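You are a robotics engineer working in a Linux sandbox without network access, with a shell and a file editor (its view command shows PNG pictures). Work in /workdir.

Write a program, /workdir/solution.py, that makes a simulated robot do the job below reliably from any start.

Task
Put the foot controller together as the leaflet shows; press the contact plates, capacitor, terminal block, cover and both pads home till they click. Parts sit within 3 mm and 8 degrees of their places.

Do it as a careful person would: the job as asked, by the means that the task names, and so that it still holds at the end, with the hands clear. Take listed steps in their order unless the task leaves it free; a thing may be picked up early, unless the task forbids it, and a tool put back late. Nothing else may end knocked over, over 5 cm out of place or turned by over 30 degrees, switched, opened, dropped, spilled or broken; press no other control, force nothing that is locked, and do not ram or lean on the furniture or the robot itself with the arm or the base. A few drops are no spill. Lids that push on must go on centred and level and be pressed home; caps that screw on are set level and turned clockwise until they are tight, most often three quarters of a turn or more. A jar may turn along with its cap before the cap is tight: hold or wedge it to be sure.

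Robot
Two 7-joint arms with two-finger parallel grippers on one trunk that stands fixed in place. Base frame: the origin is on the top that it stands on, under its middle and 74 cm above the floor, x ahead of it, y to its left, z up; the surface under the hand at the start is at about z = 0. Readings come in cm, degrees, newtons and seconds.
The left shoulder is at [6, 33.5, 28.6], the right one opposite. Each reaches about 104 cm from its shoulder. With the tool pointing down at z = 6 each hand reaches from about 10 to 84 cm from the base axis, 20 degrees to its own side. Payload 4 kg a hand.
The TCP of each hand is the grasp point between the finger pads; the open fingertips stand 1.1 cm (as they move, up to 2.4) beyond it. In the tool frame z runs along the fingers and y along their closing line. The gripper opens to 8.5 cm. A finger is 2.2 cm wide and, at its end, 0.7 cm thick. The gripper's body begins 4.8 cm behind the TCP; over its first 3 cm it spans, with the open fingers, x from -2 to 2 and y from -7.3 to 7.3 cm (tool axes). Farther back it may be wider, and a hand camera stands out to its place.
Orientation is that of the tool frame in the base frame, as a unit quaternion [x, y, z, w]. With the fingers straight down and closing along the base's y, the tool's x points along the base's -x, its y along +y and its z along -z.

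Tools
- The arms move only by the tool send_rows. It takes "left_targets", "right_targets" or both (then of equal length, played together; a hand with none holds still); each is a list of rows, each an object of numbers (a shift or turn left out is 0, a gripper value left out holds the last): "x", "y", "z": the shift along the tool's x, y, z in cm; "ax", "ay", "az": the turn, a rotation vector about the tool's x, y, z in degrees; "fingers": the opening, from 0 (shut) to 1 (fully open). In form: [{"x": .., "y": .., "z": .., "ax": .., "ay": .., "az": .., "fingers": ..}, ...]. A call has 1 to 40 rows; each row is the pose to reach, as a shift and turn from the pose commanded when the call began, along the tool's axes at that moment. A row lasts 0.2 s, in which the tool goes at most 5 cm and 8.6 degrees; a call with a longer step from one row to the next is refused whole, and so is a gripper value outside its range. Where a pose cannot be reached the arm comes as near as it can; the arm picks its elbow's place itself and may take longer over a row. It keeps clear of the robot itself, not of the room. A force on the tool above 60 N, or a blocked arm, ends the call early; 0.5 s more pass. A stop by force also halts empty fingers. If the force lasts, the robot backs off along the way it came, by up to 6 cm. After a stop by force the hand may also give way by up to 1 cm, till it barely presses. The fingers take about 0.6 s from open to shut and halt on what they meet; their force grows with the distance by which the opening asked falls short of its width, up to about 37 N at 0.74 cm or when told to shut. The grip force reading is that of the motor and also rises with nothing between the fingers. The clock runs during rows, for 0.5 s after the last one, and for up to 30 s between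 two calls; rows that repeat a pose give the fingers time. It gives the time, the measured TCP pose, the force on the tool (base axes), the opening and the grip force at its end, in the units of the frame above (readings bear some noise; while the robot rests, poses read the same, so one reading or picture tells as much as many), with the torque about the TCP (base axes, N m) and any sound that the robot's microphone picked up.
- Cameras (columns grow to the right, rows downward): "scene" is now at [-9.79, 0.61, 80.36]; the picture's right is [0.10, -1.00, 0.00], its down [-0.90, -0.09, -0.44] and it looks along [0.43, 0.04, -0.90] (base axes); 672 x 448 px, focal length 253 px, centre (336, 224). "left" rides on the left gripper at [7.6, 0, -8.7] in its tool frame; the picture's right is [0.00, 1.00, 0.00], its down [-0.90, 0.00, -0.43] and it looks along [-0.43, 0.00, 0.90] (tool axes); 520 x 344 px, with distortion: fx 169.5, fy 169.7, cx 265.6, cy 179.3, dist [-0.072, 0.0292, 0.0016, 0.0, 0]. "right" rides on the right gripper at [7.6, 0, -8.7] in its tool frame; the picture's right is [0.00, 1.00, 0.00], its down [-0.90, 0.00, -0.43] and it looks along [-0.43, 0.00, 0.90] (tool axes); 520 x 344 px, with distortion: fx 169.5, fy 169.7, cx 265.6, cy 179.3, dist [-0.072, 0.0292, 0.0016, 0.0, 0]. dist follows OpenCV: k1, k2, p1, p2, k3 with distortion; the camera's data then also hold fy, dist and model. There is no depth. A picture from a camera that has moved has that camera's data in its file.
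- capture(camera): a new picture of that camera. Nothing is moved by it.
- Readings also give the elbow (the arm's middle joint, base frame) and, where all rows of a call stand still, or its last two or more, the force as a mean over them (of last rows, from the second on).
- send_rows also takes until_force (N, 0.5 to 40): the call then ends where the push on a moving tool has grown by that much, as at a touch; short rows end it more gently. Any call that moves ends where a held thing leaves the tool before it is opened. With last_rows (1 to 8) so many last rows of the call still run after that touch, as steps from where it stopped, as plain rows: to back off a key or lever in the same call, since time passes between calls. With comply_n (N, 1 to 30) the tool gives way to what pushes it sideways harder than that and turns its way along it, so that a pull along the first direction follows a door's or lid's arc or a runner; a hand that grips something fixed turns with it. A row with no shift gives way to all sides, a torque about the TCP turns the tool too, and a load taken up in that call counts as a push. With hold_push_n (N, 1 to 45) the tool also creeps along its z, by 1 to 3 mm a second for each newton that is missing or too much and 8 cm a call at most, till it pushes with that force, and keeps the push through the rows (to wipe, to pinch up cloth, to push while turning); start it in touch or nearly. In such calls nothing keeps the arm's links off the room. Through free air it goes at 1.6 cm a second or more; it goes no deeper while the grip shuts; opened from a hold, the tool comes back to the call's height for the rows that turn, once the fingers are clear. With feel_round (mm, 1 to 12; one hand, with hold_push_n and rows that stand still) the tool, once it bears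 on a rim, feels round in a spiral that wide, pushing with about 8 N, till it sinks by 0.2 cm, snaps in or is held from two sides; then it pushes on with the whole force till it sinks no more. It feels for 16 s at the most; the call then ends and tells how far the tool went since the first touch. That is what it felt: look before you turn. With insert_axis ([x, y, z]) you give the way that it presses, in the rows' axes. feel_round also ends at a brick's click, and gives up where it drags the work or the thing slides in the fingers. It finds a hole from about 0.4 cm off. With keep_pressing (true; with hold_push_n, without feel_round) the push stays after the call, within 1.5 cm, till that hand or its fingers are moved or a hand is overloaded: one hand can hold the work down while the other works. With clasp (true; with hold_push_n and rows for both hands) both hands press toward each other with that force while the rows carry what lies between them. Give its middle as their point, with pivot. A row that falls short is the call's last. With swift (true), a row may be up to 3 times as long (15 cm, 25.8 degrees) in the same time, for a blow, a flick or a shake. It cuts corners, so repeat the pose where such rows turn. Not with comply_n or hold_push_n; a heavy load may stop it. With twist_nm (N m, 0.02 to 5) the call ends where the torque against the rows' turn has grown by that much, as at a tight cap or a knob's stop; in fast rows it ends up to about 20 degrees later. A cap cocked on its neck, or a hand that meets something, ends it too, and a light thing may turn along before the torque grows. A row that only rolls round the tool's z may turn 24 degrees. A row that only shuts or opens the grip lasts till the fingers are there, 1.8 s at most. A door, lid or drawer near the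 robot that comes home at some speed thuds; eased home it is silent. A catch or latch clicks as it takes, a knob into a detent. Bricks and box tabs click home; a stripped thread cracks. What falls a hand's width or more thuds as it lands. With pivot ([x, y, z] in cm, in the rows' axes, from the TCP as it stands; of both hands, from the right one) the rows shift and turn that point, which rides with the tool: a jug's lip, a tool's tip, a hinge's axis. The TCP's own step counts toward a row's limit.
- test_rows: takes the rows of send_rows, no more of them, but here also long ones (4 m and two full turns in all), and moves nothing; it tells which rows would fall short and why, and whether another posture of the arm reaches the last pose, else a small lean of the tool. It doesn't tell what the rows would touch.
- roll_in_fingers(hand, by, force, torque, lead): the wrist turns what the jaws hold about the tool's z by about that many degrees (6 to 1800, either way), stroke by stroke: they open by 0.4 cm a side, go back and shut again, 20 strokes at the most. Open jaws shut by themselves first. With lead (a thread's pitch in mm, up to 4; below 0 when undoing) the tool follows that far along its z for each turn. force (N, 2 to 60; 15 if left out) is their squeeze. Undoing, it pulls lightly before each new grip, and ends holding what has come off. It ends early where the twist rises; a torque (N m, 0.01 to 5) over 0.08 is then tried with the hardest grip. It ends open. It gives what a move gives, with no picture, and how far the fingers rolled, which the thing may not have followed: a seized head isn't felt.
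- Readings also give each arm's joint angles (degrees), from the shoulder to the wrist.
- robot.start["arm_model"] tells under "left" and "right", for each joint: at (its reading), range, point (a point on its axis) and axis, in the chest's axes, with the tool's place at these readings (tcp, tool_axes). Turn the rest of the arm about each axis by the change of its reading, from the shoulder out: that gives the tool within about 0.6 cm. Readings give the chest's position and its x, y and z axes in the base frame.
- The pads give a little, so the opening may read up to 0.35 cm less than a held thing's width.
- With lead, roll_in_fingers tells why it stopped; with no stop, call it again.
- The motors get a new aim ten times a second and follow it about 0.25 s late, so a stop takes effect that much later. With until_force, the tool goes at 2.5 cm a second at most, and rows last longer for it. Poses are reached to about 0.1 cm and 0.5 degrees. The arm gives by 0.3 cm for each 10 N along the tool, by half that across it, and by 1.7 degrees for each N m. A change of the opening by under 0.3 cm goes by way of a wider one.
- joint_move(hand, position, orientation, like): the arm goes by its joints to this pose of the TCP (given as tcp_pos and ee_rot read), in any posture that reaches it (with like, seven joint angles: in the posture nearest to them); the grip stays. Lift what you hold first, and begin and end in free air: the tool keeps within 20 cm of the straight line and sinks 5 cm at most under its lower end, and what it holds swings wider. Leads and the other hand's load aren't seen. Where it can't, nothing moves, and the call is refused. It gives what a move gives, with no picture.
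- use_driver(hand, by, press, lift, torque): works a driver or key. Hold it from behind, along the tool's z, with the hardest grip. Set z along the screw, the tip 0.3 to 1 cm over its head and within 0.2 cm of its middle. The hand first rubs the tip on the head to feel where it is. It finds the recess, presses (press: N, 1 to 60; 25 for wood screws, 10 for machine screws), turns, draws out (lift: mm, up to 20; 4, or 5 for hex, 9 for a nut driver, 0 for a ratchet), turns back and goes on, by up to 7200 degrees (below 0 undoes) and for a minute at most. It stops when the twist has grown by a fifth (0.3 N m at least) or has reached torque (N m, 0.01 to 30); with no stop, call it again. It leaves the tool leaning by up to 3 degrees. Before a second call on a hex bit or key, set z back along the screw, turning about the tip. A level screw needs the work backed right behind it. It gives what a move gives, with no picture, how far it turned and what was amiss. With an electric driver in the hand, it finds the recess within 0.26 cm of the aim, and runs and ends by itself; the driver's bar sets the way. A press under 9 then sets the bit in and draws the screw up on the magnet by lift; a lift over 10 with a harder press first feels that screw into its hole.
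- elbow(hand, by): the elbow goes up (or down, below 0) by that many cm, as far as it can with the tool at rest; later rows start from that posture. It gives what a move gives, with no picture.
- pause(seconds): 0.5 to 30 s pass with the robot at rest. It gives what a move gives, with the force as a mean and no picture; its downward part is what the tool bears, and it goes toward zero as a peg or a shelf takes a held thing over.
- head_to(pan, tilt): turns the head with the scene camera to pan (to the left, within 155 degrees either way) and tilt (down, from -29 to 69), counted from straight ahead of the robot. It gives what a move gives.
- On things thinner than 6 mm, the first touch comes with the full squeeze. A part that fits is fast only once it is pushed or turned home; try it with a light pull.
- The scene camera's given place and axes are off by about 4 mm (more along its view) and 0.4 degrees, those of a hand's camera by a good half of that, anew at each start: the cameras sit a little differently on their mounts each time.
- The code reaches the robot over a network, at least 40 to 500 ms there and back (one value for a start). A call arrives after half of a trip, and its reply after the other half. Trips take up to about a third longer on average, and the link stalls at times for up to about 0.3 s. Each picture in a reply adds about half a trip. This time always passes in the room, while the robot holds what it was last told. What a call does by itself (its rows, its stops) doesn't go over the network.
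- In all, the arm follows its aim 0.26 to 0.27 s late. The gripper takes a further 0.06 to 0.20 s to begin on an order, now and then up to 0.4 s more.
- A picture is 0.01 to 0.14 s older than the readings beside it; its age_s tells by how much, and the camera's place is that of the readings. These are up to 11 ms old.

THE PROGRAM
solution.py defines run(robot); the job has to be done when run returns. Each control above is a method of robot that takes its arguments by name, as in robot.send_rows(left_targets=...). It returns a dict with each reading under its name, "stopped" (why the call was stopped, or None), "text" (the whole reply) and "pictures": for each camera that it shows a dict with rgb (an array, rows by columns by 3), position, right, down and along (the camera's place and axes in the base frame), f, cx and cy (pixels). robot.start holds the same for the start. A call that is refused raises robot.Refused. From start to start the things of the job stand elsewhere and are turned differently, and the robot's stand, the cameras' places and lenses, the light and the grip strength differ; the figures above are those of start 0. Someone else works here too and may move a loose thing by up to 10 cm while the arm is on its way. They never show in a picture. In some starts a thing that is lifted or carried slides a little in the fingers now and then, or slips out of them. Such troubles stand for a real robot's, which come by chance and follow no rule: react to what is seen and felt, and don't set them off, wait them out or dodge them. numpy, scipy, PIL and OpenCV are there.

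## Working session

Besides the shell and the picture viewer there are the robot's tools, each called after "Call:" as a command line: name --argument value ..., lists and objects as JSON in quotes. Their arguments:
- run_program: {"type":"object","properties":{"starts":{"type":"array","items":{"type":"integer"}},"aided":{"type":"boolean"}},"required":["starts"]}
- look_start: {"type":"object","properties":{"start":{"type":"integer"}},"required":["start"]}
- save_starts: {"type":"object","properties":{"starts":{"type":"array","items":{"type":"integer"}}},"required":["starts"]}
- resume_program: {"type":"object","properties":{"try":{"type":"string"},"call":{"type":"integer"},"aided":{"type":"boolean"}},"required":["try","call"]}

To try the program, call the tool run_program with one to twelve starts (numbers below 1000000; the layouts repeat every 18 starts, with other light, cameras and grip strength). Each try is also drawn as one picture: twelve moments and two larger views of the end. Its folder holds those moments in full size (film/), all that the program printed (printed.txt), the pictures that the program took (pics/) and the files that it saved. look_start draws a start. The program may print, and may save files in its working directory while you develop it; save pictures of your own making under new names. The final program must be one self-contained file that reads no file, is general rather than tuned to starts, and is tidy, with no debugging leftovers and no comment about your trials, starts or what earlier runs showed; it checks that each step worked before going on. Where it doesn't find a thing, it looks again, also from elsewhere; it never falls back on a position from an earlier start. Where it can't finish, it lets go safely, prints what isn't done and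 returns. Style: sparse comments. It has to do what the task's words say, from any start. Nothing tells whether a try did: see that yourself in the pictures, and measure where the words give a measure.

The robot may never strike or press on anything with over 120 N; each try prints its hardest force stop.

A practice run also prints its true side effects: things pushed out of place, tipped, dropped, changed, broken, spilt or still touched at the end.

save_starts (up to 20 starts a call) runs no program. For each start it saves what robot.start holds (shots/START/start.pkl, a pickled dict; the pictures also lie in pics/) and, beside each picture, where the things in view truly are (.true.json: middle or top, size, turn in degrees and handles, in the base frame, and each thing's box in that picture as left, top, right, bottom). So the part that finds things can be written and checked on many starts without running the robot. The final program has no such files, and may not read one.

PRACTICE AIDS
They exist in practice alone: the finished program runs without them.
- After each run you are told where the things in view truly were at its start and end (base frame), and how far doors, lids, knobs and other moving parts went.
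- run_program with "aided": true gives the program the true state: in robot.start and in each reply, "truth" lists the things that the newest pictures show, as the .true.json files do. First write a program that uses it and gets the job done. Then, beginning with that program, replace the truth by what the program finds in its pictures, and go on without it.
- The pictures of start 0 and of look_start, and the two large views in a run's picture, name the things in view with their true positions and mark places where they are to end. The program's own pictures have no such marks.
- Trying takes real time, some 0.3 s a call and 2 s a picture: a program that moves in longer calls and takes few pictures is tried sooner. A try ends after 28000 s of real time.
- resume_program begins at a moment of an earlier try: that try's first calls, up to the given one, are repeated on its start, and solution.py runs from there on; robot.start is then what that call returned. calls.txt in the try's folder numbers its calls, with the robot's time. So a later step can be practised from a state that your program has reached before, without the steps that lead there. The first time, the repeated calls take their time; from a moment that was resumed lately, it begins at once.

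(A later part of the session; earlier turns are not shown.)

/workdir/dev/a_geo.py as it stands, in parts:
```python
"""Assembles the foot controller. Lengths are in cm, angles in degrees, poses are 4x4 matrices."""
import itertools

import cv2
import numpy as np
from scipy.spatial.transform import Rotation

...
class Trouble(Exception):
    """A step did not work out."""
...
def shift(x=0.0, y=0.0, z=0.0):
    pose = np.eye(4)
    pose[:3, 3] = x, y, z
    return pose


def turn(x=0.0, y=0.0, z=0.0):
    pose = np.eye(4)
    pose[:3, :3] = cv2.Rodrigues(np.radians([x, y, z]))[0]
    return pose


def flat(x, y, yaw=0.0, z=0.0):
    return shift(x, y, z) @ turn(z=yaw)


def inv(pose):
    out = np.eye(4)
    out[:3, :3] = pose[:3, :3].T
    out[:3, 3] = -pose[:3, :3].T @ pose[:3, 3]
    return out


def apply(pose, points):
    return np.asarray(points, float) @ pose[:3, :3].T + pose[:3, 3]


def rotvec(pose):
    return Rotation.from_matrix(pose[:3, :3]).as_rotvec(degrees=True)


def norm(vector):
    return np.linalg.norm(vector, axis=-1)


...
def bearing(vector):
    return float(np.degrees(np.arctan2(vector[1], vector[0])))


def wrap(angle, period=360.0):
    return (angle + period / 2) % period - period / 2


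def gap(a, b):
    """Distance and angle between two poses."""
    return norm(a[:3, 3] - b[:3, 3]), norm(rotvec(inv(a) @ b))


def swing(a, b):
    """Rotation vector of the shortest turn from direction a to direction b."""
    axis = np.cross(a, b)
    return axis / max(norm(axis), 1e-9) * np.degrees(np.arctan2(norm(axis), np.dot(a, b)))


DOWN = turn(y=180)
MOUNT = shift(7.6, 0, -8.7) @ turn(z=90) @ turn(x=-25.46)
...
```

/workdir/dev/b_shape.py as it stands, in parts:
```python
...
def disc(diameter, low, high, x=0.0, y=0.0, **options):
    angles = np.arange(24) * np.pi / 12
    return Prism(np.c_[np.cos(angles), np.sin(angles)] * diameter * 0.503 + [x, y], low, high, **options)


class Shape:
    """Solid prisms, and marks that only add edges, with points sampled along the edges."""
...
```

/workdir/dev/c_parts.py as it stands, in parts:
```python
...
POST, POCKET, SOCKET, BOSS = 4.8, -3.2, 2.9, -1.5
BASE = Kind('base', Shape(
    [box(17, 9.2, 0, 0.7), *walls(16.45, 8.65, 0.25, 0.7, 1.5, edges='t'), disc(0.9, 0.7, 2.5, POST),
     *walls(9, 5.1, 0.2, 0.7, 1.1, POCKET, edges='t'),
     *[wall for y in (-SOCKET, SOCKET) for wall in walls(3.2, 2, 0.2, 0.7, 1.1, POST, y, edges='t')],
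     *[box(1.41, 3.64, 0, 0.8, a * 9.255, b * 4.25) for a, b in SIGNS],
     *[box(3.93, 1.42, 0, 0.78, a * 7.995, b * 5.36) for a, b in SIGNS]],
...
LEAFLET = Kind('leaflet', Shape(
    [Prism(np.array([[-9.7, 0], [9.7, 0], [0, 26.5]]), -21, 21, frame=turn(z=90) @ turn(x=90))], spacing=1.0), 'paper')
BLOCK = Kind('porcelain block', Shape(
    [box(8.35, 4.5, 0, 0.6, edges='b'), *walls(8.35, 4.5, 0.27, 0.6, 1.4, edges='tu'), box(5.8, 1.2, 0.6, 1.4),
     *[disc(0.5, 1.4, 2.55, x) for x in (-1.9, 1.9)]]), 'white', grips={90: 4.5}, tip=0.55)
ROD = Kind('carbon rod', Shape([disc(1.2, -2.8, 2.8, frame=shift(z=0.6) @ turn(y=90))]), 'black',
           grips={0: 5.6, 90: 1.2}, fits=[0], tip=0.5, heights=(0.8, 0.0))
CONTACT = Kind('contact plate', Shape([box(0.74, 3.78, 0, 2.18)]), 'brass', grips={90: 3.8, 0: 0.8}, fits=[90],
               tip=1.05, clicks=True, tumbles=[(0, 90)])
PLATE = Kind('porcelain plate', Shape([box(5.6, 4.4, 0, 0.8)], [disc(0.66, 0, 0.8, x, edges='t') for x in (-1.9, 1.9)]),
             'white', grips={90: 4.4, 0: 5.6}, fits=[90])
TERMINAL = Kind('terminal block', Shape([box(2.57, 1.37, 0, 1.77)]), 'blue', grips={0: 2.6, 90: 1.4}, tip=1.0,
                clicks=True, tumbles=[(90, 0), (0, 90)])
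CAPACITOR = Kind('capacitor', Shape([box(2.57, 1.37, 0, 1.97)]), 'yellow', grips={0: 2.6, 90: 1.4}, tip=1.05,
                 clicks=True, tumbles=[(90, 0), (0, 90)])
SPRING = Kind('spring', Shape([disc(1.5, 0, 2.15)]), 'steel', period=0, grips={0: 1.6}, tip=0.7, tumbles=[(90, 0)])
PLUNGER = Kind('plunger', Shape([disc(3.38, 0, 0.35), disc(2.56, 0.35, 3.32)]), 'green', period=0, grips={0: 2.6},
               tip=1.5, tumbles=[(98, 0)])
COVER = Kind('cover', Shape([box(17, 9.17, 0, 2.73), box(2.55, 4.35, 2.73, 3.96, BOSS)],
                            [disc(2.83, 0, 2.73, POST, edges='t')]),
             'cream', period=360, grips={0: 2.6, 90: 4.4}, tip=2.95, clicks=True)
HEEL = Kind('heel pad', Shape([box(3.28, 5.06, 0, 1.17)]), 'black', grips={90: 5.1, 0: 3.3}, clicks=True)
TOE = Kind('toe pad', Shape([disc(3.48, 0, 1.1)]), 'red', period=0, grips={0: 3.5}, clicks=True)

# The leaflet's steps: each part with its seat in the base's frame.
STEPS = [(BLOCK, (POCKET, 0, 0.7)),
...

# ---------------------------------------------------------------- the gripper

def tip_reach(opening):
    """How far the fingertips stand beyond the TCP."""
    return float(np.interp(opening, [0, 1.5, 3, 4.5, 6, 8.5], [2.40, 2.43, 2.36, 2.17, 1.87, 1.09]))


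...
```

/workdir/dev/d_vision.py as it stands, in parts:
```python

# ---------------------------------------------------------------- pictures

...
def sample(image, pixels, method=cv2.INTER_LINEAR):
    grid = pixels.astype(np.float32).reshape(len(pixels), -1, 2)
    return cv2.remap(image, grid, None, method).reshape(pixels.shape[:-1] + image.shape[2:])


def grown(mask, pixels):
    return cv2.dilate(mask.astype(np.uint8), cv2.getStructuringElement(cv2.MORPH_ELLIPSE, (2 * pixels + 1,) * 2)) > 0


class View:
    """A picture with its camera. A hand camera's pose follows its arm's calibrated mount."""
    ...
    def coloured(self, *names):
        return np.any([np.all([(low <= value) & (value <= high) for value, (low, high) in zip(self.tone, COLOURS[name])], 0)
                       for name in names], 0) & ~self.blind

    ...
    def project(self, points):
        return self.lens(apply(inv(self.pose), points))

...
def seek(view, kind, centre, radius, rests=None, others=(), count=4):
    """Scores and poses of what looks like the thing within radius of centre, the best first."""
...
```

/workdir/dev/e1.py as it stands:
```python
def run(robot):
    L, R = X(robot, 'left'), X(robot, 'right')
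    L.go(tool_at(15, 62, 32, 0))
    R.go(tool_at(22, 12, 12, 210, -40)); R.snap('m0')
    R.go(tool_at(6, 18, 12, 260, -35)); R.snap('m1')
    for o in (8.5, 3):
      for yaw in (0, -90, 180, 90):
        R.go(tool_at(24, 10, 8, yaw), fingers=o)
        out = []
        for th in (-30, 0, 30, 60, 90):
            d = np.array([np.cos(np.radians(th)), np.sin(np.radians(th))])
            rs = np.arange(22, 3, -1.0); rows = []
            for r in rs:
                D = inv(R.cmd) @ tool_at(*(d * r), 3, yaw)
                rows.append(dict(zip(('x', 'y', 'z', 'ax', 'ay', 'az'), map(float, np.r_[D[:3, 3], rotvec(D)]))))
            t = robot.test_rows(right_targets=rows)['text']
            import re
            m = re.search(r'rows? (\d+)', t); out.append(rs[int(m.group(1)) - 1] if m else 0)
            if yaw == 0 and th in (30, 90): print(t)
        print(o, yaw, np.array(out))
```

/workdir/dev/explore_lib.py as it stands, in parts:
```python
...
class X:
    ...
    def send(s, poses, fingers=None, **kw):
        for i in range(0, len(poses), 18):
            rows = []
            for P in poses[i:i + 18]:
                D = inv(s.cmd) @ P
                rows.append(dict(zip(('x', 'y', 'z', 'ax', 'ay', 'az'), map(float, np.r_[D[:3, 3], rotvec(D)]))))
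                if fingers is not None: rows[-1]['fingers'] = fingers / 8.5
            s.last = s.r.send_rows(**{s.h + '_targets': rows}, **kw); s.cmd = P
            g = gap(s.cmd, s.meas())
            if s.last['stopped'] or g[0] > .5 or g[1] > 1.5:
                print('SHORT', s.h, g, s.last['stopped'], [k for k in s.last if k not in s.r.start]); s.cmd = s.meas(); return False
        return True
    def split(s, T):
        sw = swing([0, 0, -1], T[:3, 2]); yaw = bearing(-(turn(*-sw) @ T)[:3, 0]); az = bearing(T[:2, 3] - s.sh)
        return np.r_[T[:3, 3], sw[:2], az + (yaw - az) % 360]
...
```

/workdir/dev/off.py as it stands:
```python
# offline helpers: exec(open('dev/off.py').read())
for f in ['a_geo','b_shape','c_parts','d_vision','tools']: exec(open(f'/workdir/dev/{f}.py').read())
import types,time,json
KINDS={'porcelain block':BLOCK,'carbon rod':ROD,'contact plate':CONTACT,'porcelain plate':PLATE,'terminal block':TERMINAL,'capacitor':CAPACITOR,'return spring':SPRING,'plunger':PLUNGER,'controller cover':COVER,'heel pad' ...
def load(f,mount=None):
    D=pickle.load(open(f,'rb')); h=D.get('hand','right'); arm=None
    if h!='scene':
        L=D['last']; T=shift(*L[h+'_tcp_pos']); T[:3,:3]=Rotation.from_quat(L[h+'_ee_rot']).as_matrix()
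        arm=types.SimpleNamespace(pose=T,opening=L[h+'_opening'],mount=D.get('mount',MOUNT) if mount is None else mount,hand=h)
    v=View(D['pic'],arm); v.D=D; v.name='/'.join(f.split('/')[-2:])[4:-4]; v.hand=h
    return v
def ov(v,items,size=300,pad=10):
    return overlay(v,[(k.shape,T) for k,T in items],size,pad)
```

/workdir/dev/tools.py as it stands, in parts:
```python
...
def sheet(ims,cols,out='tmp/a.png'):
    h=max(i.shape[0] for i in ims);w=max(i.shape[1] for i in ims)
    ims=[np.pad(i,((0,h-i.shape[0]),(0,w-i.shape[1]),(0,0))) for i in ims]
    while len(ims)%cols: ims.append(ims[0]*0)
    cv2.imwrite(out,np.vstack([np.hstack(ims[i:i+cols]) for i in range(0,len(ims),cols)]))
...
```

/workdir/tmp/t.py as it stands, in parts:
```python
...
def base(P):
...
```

View /workdir/tmp/a.png

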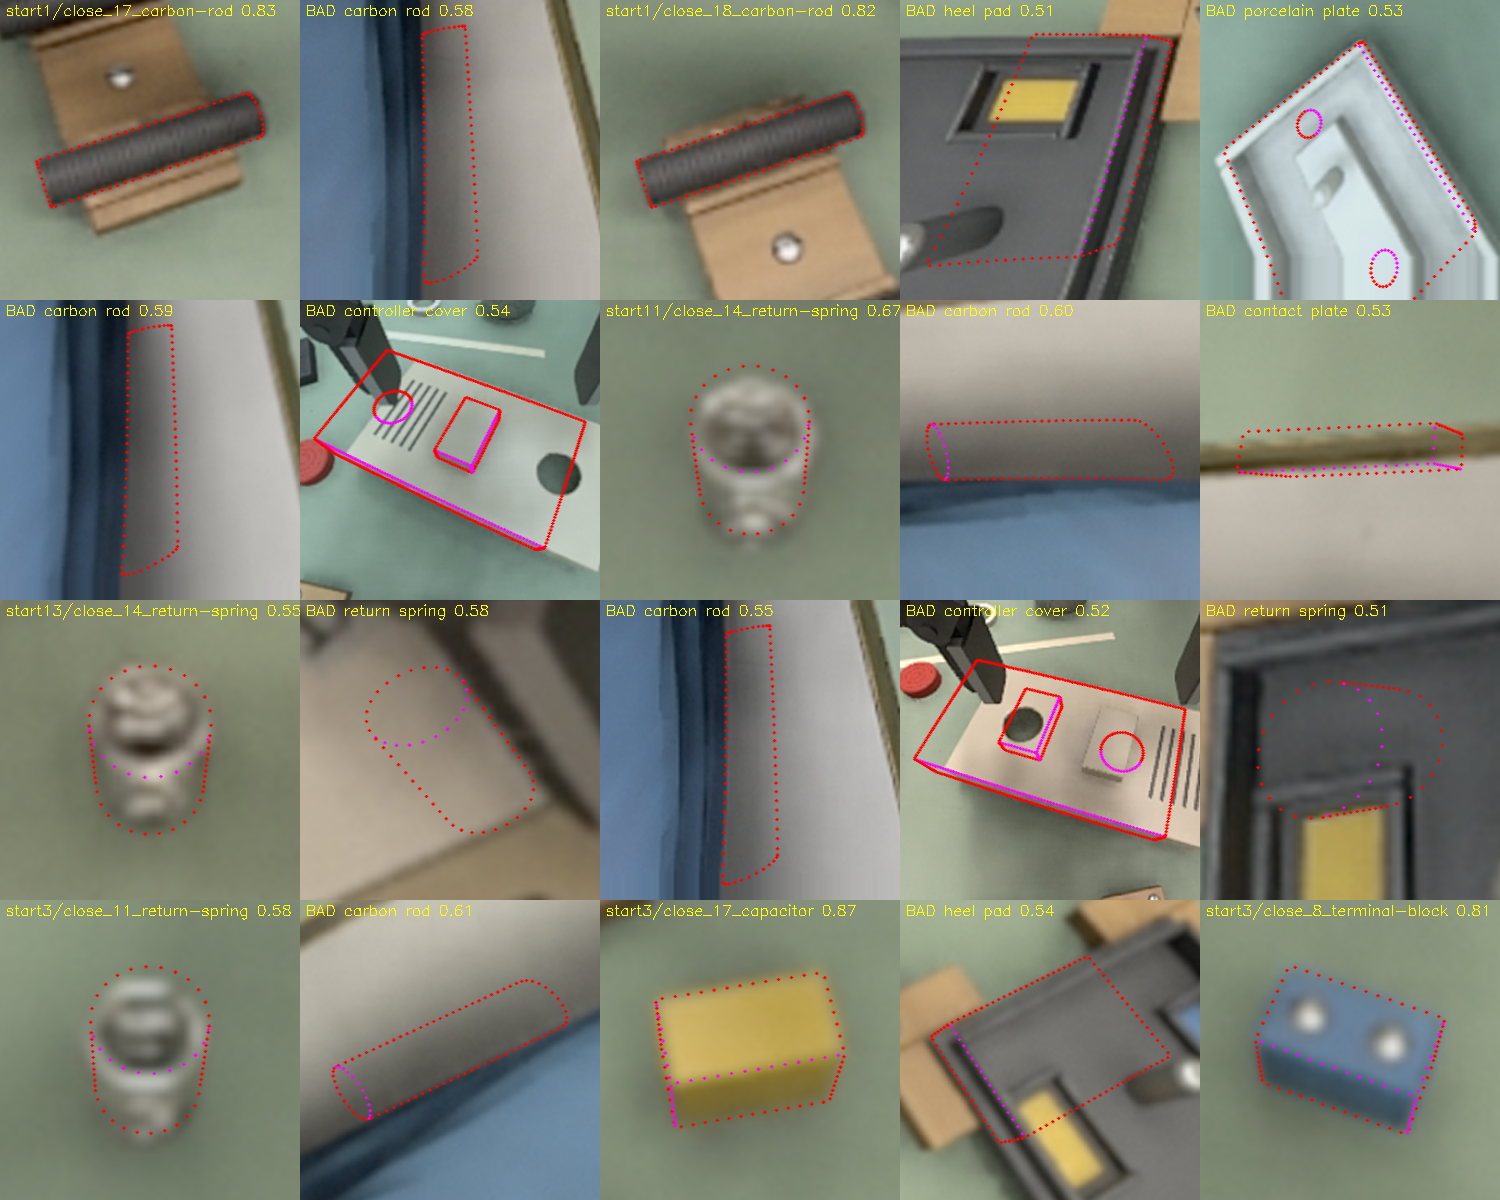

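```bash
cd /workdir && cat >> dev/d_vision.py <<'EOF'


def find_leaflet(views, base):
    """The leaflet's pose, from the long straight edge behind the base where the mat gives way to paper."""
    away = bearing(base[:3, 0]) + 180 * (base[:2, 1] @ base[:2, 3] < 0)
    x, y = np.meshgrid(np.arange(-25, 25.1, 0.25), np.arange(-2, 2.1, 0.25))
    stencil = np.where((np.abs(x) < 21) & (y > 0), 1.0, -1.0) * (y != 0) / x.size
    grid = np.dstack(np.meshgrid(np.arange(-45, 45, 0.25), np.arange(8, 45, 0.25), 0))
    found = []
    for yaw in np.arange(away - 15, away + 15.1):
        frame = flat(*base[:2, 3], yaw)
        seen = sum(sample(np.dstack([view.coloured('paper'), view.mat, ~view.blind]).astype(np.float32),
                          view.project(apply(frame, grid))) for view in views)
        plan = (seen[..., 0] - seen[..., 1]) / np.maximum(seen[..., 2], 1)
        _, score, _, (column, row) = cv2.minMaxLoc(cv2.matchTemplate(plan, stencil.astype(np.float32), cv2.TM_CCORR))
        found.append((score, frame @ shift(*grid[row, column] + [25, 2 + 9.7, 0])))
    score, pose = max(found, key=first)
    return pose if score > 0.35 else None
EOF
cat > tmp/t6.py <<'EOF'
exec(open('dev/off.py').read())
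ims=[]
def rep(L,lt):
    if L is None: return None
    return (L[:2,3]-lt[0]['centre'][:2]).round(1),round(wrap(bearing(L[:3,0])-lt[0]['yaw'],180),1) if lt else L[:2,3]
for n in range(18):
    S=pickle.load(open(f'shots/{n}/start.pkl','rb')); v=View(S['pictures']['scene']); v.name=str(n)
    th=sum([json.load(open(f'shots/{n}/pics/000_{c}.true.json'))['things'] for c in('scene','left','right')],[])
    t0=time.time(); r=seek(v,BASE,np.array([35,0]),75,count=6); t1=time.time()
    B=r[0][1]; lt=[t for t in th if 'controller leaflet' in t['name']] or [dict(centre=[0,0,0],yaw=0)]
    L=find_leaflet([v],B); t2=time.time()
    vs=[load(f) for f in glob.glob(f'runs/008_start{n}/survey*')]
    print(n,[round(s,2) for s,p in r[:2]],B[:2,3].round(1),round(bearing(B[:3,0]),1),'leaf',rep(L,lt),rep(find_leaflet(vs,B),lt) if vs else '',round(t2-t1,1), np.round(S['left_tcp_pos']),np.round(S['right_tcp_pos']))
    if n in(3,4,5,7,11,14): ims.append(cv2.resize(S['pictures']['scene']['rgb'][...,::-1],None,fx=.8,fy=.8))
sheet(ims,3)
EOF
python3 tmp/t6.py
```

```text
0 [0.75, 0.41] [26.9 11.4] 90.0 leaf (array([ 0.8, -0.8]), 0.0)  0.1 [44. 50. 27.] [38.  3. 32.]
1 [0.78, 0.43] [26.8 11.5] 90.2 leaf (array([ 0.6, -0.8]), -0.8) (array([-0. , -0.6]), 0.2) 0.1 [48. 52. 31.] [38.  0. 27.]
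2 [0.8, 0.41] [26.2 12.3] 89.8 leaf (array([-0.1, -0.1]), -0.2)  0.1 [44. 40. 30.] [38.  2. 30.]
3 [0.73, 0.36] [55.7 39.5] 44.5 leaf (array([82. , 17.4]), 44.5) (array([81.1, 17.3]), 44.5) 0.1 [37. 55. 33.] [37.  5. 28.]
4 [0.72, 0.34] [55.3 38.6] 44.4 leaf (array([81.2, 17. ]), 48.4)  0.1 [47. 52. 29.] [37.  7. 32.]
5 [0.72, 0.37] [56.5 39.7] 45.0 leaf (array([78.3, 13.8]), 46.0) (array([81.2, 17.9]), 46.0) 0.2 [45. 60. 28.] [37.  6. 26.]
6 [0.77, 0.4] [26.  12.8] 90.6 leaf (array([-0.4,  0.9]), -0.4)  0.1 [49. 52. 27.] [38. -2. 28.]
7 [0.68, 0.38] [54.8 38.5] 44.8 leaf (array([77.4, 15.9]), 45.8)  0.2 [47. 59. 30.] [37.  7. 33.]
8 [0.75, 0.4] [27.1 17.6] 89.6 leaf (array([61.6, 15.8]), -88.4) (array([60.9, 15.4]), -87.4) 0.1 [49. 59. 26.] [38. -2. 32.]
9 [0.78, 0.43] [26.1 12. ] 90.2 leaf (array([-0.3,  0.1]), 0.2)  0.1 [44. 43. 31.] [37. -3. 31.]
10 [0.74, 0.4] [25.6 12.2] 89.8 leaf (array([-0.7,  0.2]), -0.2) (array([ 0.3, -0.1]), -0.2) 0.1 [47. 61. 29.] [38.  3. 32.]
11 [0.72, 0.32] [55.3 39.5] 45.1 leaf (array([80. , 14.8]), 47.1) (array([80.2, 13.9]), 47.1) 0.1 [49. 57. 26.] [38.  1. 28.]
12 [0.77, 0.43] [25.7 17.8] 90.2 leaf (array([61.4, 17.7]), -89.8)  0.1 [39. 49. 30.] [38. -1. 33.]
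13 [0.78, 0.42] [26.3 11.7] 90.1 leaf (array([ 0.1, -0.6]), 0.1) (array([ 0.2, -0.2]), -0.9) 0.1 [39. 46. 33.] [37.  5. 32.]
14 [0.71, 0.42] [20.9 12.3] 90.2 leaf (array([-0.3,  0.5]), 0.2)  0.1 [51. 45. 30.] [38. -1. 26.]
15 [0.79, 0.4] [26.6 12.1] 90.0 leaf (array([0.4, 0.2]), 0.0)  0.1 [52. 37. 32.] [46. -5. 25.]
16 [0.8, 0.42] [26.4 11.9] 90.4 leaf (array([0.5, 0.1]), 1.4) (array([ 0.3, -0. ]), 0.4) 0.1 [45. 43. 33.] [38. -2. 26.]
17 [0.76, 0.42] [25.8 12.3] 90.3 leaf (array([61.5, 14.5]), -89.7) (array([62., 14.]), -89.7) 0.2 [36. 51. 34.] [38.  2. 32.]
```

View /workdir/tmp/a.png

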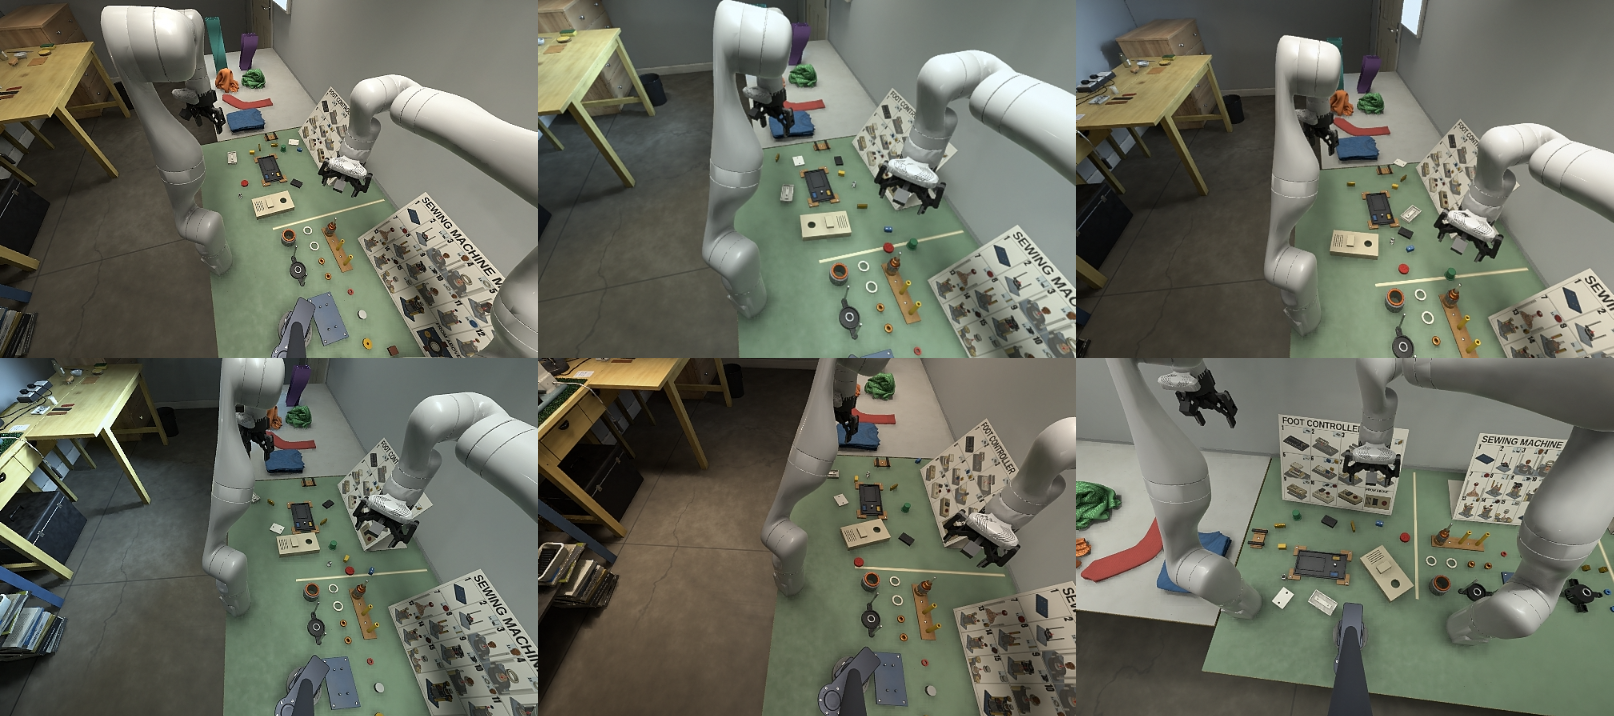

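```bash
cd /workdir && python3 - <<'EOF'
s=open('/workdir/dev/d_vision.py').read()
s=s.replace("""    away = bearing(base[:3, 0]) + 180 * (base[:2, 1] @ base[:2, 3] < 0)
""","")
s=s.replace("""    for yaw in np.arange(away - 15, away + 15.1):
        frame = flat(*base[:2, 3], yaw)
""","""    for side, skew in itertools.product((0, 180), range(-15, 16)):
        frame = base @ turn(z=side + skew)
""")
s=s.replace("edge behind the base where","edge beside the base where")
open('/workdir/dev/d_vision.py','w').write(s)
s=open('/workdir/dev/a_geo.py').read()
s=s.replace("from scipy.spatial","from scipy import ndimage\nfrom scipy.spatial").replace("import itertools\n","import itertools\nfrom collections import namedtuple\n")
open('/workdir/dev/a_geo.py','w').write(s)
s=open('/workdir/dev/c_parts.py').read()
i=s.index("# The leaflet's steps"); j=s.index("# ---------------------------------------------------------------- the gripper")
s=s[:i]+'''# The leaflet's steps: the part, its seat in the base's frame, and how far above the seat it starts to engage.
STEPS = [(BLOCK, (POCKET, 0, 0.7), 0.4),
         (ROD, (POCKET, 1.29, 1.3), 1.4), (ROD, (POCKET, -1.29, 1.3), 1.4),
         (CONTACT, (POCKET - 3.4, 0, 1.3), 1.2), (CONTACT, (POCKET + 3.4, 0, 1.3), 1.2),
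         (PLATE, (POCKET, 0, 2.5), 0.9),
         (TERMINAL, (POST, -SOCKET, 0.7), 0.4), (CAPACITOR, (POST, SOCKET, 0.7), 0.4),
         (SPRING, (POST, 0, 0.7), 1.8),
         (PLUNGER, (POST, 0, 1.5), 1.4),
         (COVER, (0, 0, 1.1), 1.3),
         (HEEL, (BOSS, 0, 4.3), 0.75), (TOE, (POST, 0, 4.1), 0.75)]


class Part:
    def __init__(self, kind, place, entry):
        self.kind, self.place, self.entry = kind, shift(*place), entry
        self.pose = None
        self.seated = self.clicked = False

    @property
    def done(self):
        return self.seated and self.clicked == self.kind.clicks


'''+s[j:]+'''

def hand_spheres(opening):
    """Spheres (x, y, z, radius) that stand for the fingers, gripper, camera and wrist."""
    tip, half = tip_reach(opening), opening / 2
    side = [(x, half + 0.38, tip - z, 0.38) for x in (-0.72, 0, 0.72) for z in (0.38, 1.1, 1.8)]
    side += [(x, half + 0.55, tip - z, 0.55) for x in (-0.55, 0.55) for z in (2.4, 3.3)]
    side += [(0, half + 1.3, tip - 4.9, 1.4), (0, min(half + 3, 5.3), -6.6, 2), (0, 4, -9, 2.2), (5.8, 3, -15, 2.2)]
    middle = [(7.6, 0, -9.5, 2.2), *[(0, 0, -z, 4.7) for z in range(11, 36, 4)]]
    return np.vstack([side, np.array(side) * [1, -1, 1, 1], middle])
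'''
open('/workdir/dev/c_parts.py','w').write(s)
EOF
cat > dev/e_arm.py <<'EOF'


# ---------------------------------------------------------------- the robot

WIDE = 8.5
TRAVEL_HEIGHT = 7.0


class Link:
    """Calls the robot and keeps its latest readings and the sounds not yet attended to."""

    def __init__(self, robot):
        self.robot, self.readings, self.sounds = robot, dict(robot.start), []

    def call(self, control, **arguments):
        try:
            reply = getattr(self.robot, control)(**arguments)
        except self.robot.Refused as refusal:
            raise Trouble(f'{control} was refused: {refusal}') from None
        self.readings.update(reply)
        self.sounds += str(reply.get('heard', '')).replace(',', ' ').split()
        return reply


class Arm:
    def __init__(self, link, hand):
        self.link, self.hand = link, hand
        joints = link.readings['arm_model'][hand]['point']
        self.shoulder = np.add(link.readings['chest position'], [*joints[0][:2], joints[1][2]])
        self.mount, self.calibrated = MOUNT, False
        self.aim = self.pose

    def reading(self, name):
        return self.link.readings[f'{self.hand}_{name}']

    @property
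    def pose(self):
        pose = shift(*self.reading('tcp_pos'))
        pose[:3, :3] = Rotation.from_quat(self.reading('ee_rot')).as_matrix()
        return pose

    @property
    def opening(self):
        return self.reading('opening')

    def view(self):
        self.link.call('pause', seconds=0.5)
        return View(self.link.call('capture', camera=self.hand)['pictures'][self.hand], self)

    def wrist(self, pose):
        return pose[:3, 3] - 31 * pose[:3, 2] - self.shoulder

    def coordinates(self, pose):
        """Position, lean and heading; the heading is unwrapped so that the wrist can roll between any two."""
        lean = swing([0, 0, -1], pose[:3, 2])
        outward = bearing(self.wrist(pose))
        return np.r_[pose[:3, 3], lean[:2], outward + (bearing(-(turn(*-lean) @ pose)[:3, 0]) - outward) % 360]

    def strain(self, pose):
        """0 for the easiest pose, 1 at the limit of the reach or of the wrist's roll."""
        wrist = self.wrist(pose)
        return max(abs(norm(wrist) - 49) / 23.4, abs(self.coordinates(pose)[5] - bearing(wrist) - 180) / 165)

    def path(self, keys):
        """Poses a row apart through the given coordinates, each drawn within reach."""
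        poses = []
        for a, b in zip(keys, keys[1:]):
            count = int(np.ceil(max(norm((b - a)[:3]) / 3, (norm((b - a)[3:5]) + abs(b - a)[5]) / 8)))
            for key in np.linspace(a, b, count + 1)[1:]:
                pose = shift(*key[:3]) @ turn(*key[3:5]) @ turn(z=key[5]) @ DOWN
                x, y, z = wrist = self.wrist(pose)
                scale = np.sqrt(max(np.clip(norm(wrist), 25.5, 72.5) ** 2 - z * z, 0)) / np.hypot(x, y) - 1
                poses.append(shift(x * scale, y * scale) @ pose)
        return poses

    def rows(self, poses):
        steps = [inv(self.aim) @ pose for pose in poses]
        return [dict(zip(('x', 'y', 'z', 'ax', 'ay', 'az'), map(float, np.r_[step[:3, 3], rotvec(step)]))) for step in steps]

    def can_follow(self, poses):
        poses = poses[::-1][::int(np.ceil(len(poses) / 40))][::-1]
        try:
            return 'short' not in self.link.call('test_rows', **{f'{self.hand}_targets': self.rows(poses)})['text']
        except Trouble:
            return False

    def send(self, poses, opening=None, **options):
        """Plays the poses; tells whether that went without a stop."""
        rows = self.rows(poses)
        if opening is not None:
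            rows = [dict(row, fingers=min(opening / WIDE, 1.0)) for row in rows]
        stopped = self.link.call('send_rows', **{f'{self.hand}_targets': rows}, **options)['stopped']
        self.aim = self.pose if stopped else poses[-1]
        return not stopped

    def follow(self, poses, opening=None):
        """Moves through free air and makes sure that the tool got there."""
        for start in range(0, len(poses), 16):
            free = self.send(poses[start:start + 16], opening)
            if gap(self.aim, self.pose)[0] > 0.25:
                self.link.call('pause', seconds=0.5)
            distance, angle = gap(self.aim, self.pose)
            self.aim = blend(self.aim, self.pose, 1 if distance > 0.25 or angle > 0.7 else 0.5)
            if not free or distance > 1.2 or angle > 3:
                raise Trouble(f'the {self.hand} arm was held up')

    def line(self, goal, stride):
        distance, angle = gap(self.aim, goal)
        count = int(max(distance / stride, angle / 6)) + 1
        return [blend(self.aim, goal, (k + 1) / count) for k in range(count)]

    def settle(self, goal):
        for _ in range(3):
            if gap(self.pose, goal)[0] > 0.07:
                self.follow(self.line(goal, 1))

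    def probe(self, goal, force, stride=0.25):
        """Moves toward the goal till the push has grown by force; tells whether it met something."""
        return not self.send(self.line(goal, max(stride, gap(self.aim, goal)[0] / 36)), until_force=force)

    def rise(self, height):
        start = self.coordinates(self.aim)
        self.follow(self.path([start + [0, 0, z, 0, 0, 0] for z in (0, 0.1 * height, 0.4 * height, height)]))

    def fingers(self, opening):
        self.send([self.aim], opening)


# ---------------------------------------------------------------- the room

class Room:
    """What the hands have to keep clear of: the robot itself, the known things, and whatever else hides the mat."""

    def __init__(self, arms, parts):
        self.parts, self.base, self.leaflet = parts, None, None
        posts = [disc(11, 0, 14), disc(7, 0, 80, -5), *[disc(12, 0, 70, *arm.shoulder[:2]) for arm in arms]]
        self.robot = [(Shape([post], spacing=5), np.eye(4)) for post in posts]
        self.cells = self.bare = self.clutter = None

    def things(self, without=None):
        fixed = [(kind.shape, pose) for kind, pose in ((BASE, self.base), (LEAFLET, self.leaflet)) if pose is not None]
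        return fixed + [(part.kind.shape, part.pose) for part in self.parts if part.pose is not None and part is not without]

    def carve(self, views):
        """Maps the unknown things: space is empty wherever the mat is seen through it."""
        cells = np.moveaxis(np.mgrid[-60:61, -60:61, 0:15], 0, -1) + self.base[:3, 3]
        solid = np.ones(cells.shape[:3], bool)
        for view in views:
            mat = ~grown(~view.mat, 2 if view.arm else 1)
            solid &= sample(mat.astype(np.uint8), view.project(cells), cv2.INTER_NEAREST) == 0
        self.cells, self.bare = cells[:, :, 0], ndimage.distance_transform_edt(~solid[..., 0])
        known = np.any([shape.distance(apply(inv(pose), cells[:, :, 0] + [0, 0, 0.3])) < 1.5
                        for shape, pose in self.things() + self.robot], 0)
        solid[known] = False
        for level in range(1, solid.shape[2]):
            solid[..., level] &= grown(solid[..., level - 1], 1)
        self.clutter = ndimage.distance_transform_edt(~np.pad(solid, ((0, 0), (0, 0), (0, 8))))

    def clearance(self, poses, spheres, things):
        """The least gap between the spheres, carried through the poses, and the things; 3 at most."""
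        centres = np.vstack([apply(pose, spheres[:, :3]) for pose in poses])
        radii, least = np.tile(spheres[:, 3], len(poses)), 3.0
        for shape, pose in things:
            near = norm(centres - apply(pose, shape.middle)) < shape.radius + radii + least
            if near.any():
                least = min(least, (shape.distance(apply(inv(pose), centres[near])) - radii[near]).min())
        return least

    def crowding(self, poses, spheres):
        """How far the spheres reach into a margin around unknown things."""
        if self.clutter is None:
            return 0.0
        centres = np.vstack([apply(pose, spheres[:, :3]) for pose in poses]) - self.cells[0, 0]
        gaps = ndimage.map_coordinates(self.clutter, centres.T, order=1, cval=9) - np.tile(spheres[:, 3], len(poses))
        return max(1.5 - gaps.min(), 0.0)

    def route(self, arm, start, goal, spheres, without=None):
        """Poses that lead up from start, across, and down to goal, turning where there is room."""
        ends = [arm.coordinates(pose) for pose in (start, goal)]
        lowest = [(apply(pose, spheres[:, :3])[:, 2] - spheres[:, 3]).min() for pose in (start, goal)]
        things, options = self.things(without) + self.robot, []
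        wanted = min(self.clearance([start, goal], spheres, things), 2.0) - 0.1
        if gap(start, goal)[0] < 8 and abs(ends[0][5] - ends[1][5]) < 30:
            poses = arm.path(ends) or [goal]
            if self.clearance(poses, spheres, things) > wanted:
                return poses
        crowding = self.crowding([start, goal], spheres)
        for extra, pull, (early, late) in itertools.product((0, 9), (0, 0.5, 1), ((0.5, 0.5), (0, 1), (0, 0), (1, 1))):
            a, b = (end + [0, 0, max(TRAVEL_HEIGHT + extra - low, 0), 0, 0, 0] for end, low in zip(ends, lowest))
            via = (a + b)[:3] / 2
            via[:2] += pull * (self.base[:2, 3] - via[:2])
            turning = [np.r_[via, a[3:] + share * (b - a)[3:]] for share in (early, late)]
            poses = arm.path([ends[0], a, *turning, b, ends[1]])
            fault = (3 * max(wanted - self.clearance(poses, spheres, things), 0)
                     + max(self.crowding(poses, spheres) - crowding, 0)
                     + 5 * (max(map(arm.strain, poses)) > max(1.02, arm.strain(start))))
            if fault == 0:
                return poses
            options.append((fault + 0.01 * len(options), poses))
        return min(options, key=first)[1]
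EOF
python3 - <<'EOF'
s=open('/workdir/dev/a_geo.py').read()
s=s.replace('''def swing(''','''def blend(a, b, share):
    step = inv(a) @ b
    return a @ shift(*share * step[:3, 3]) @ turn(*share * rotvec(step))


def swing(''')
open('/workdir/dev/a_geo.py','w').write(s)
EOF
```

```text
(no output)
```

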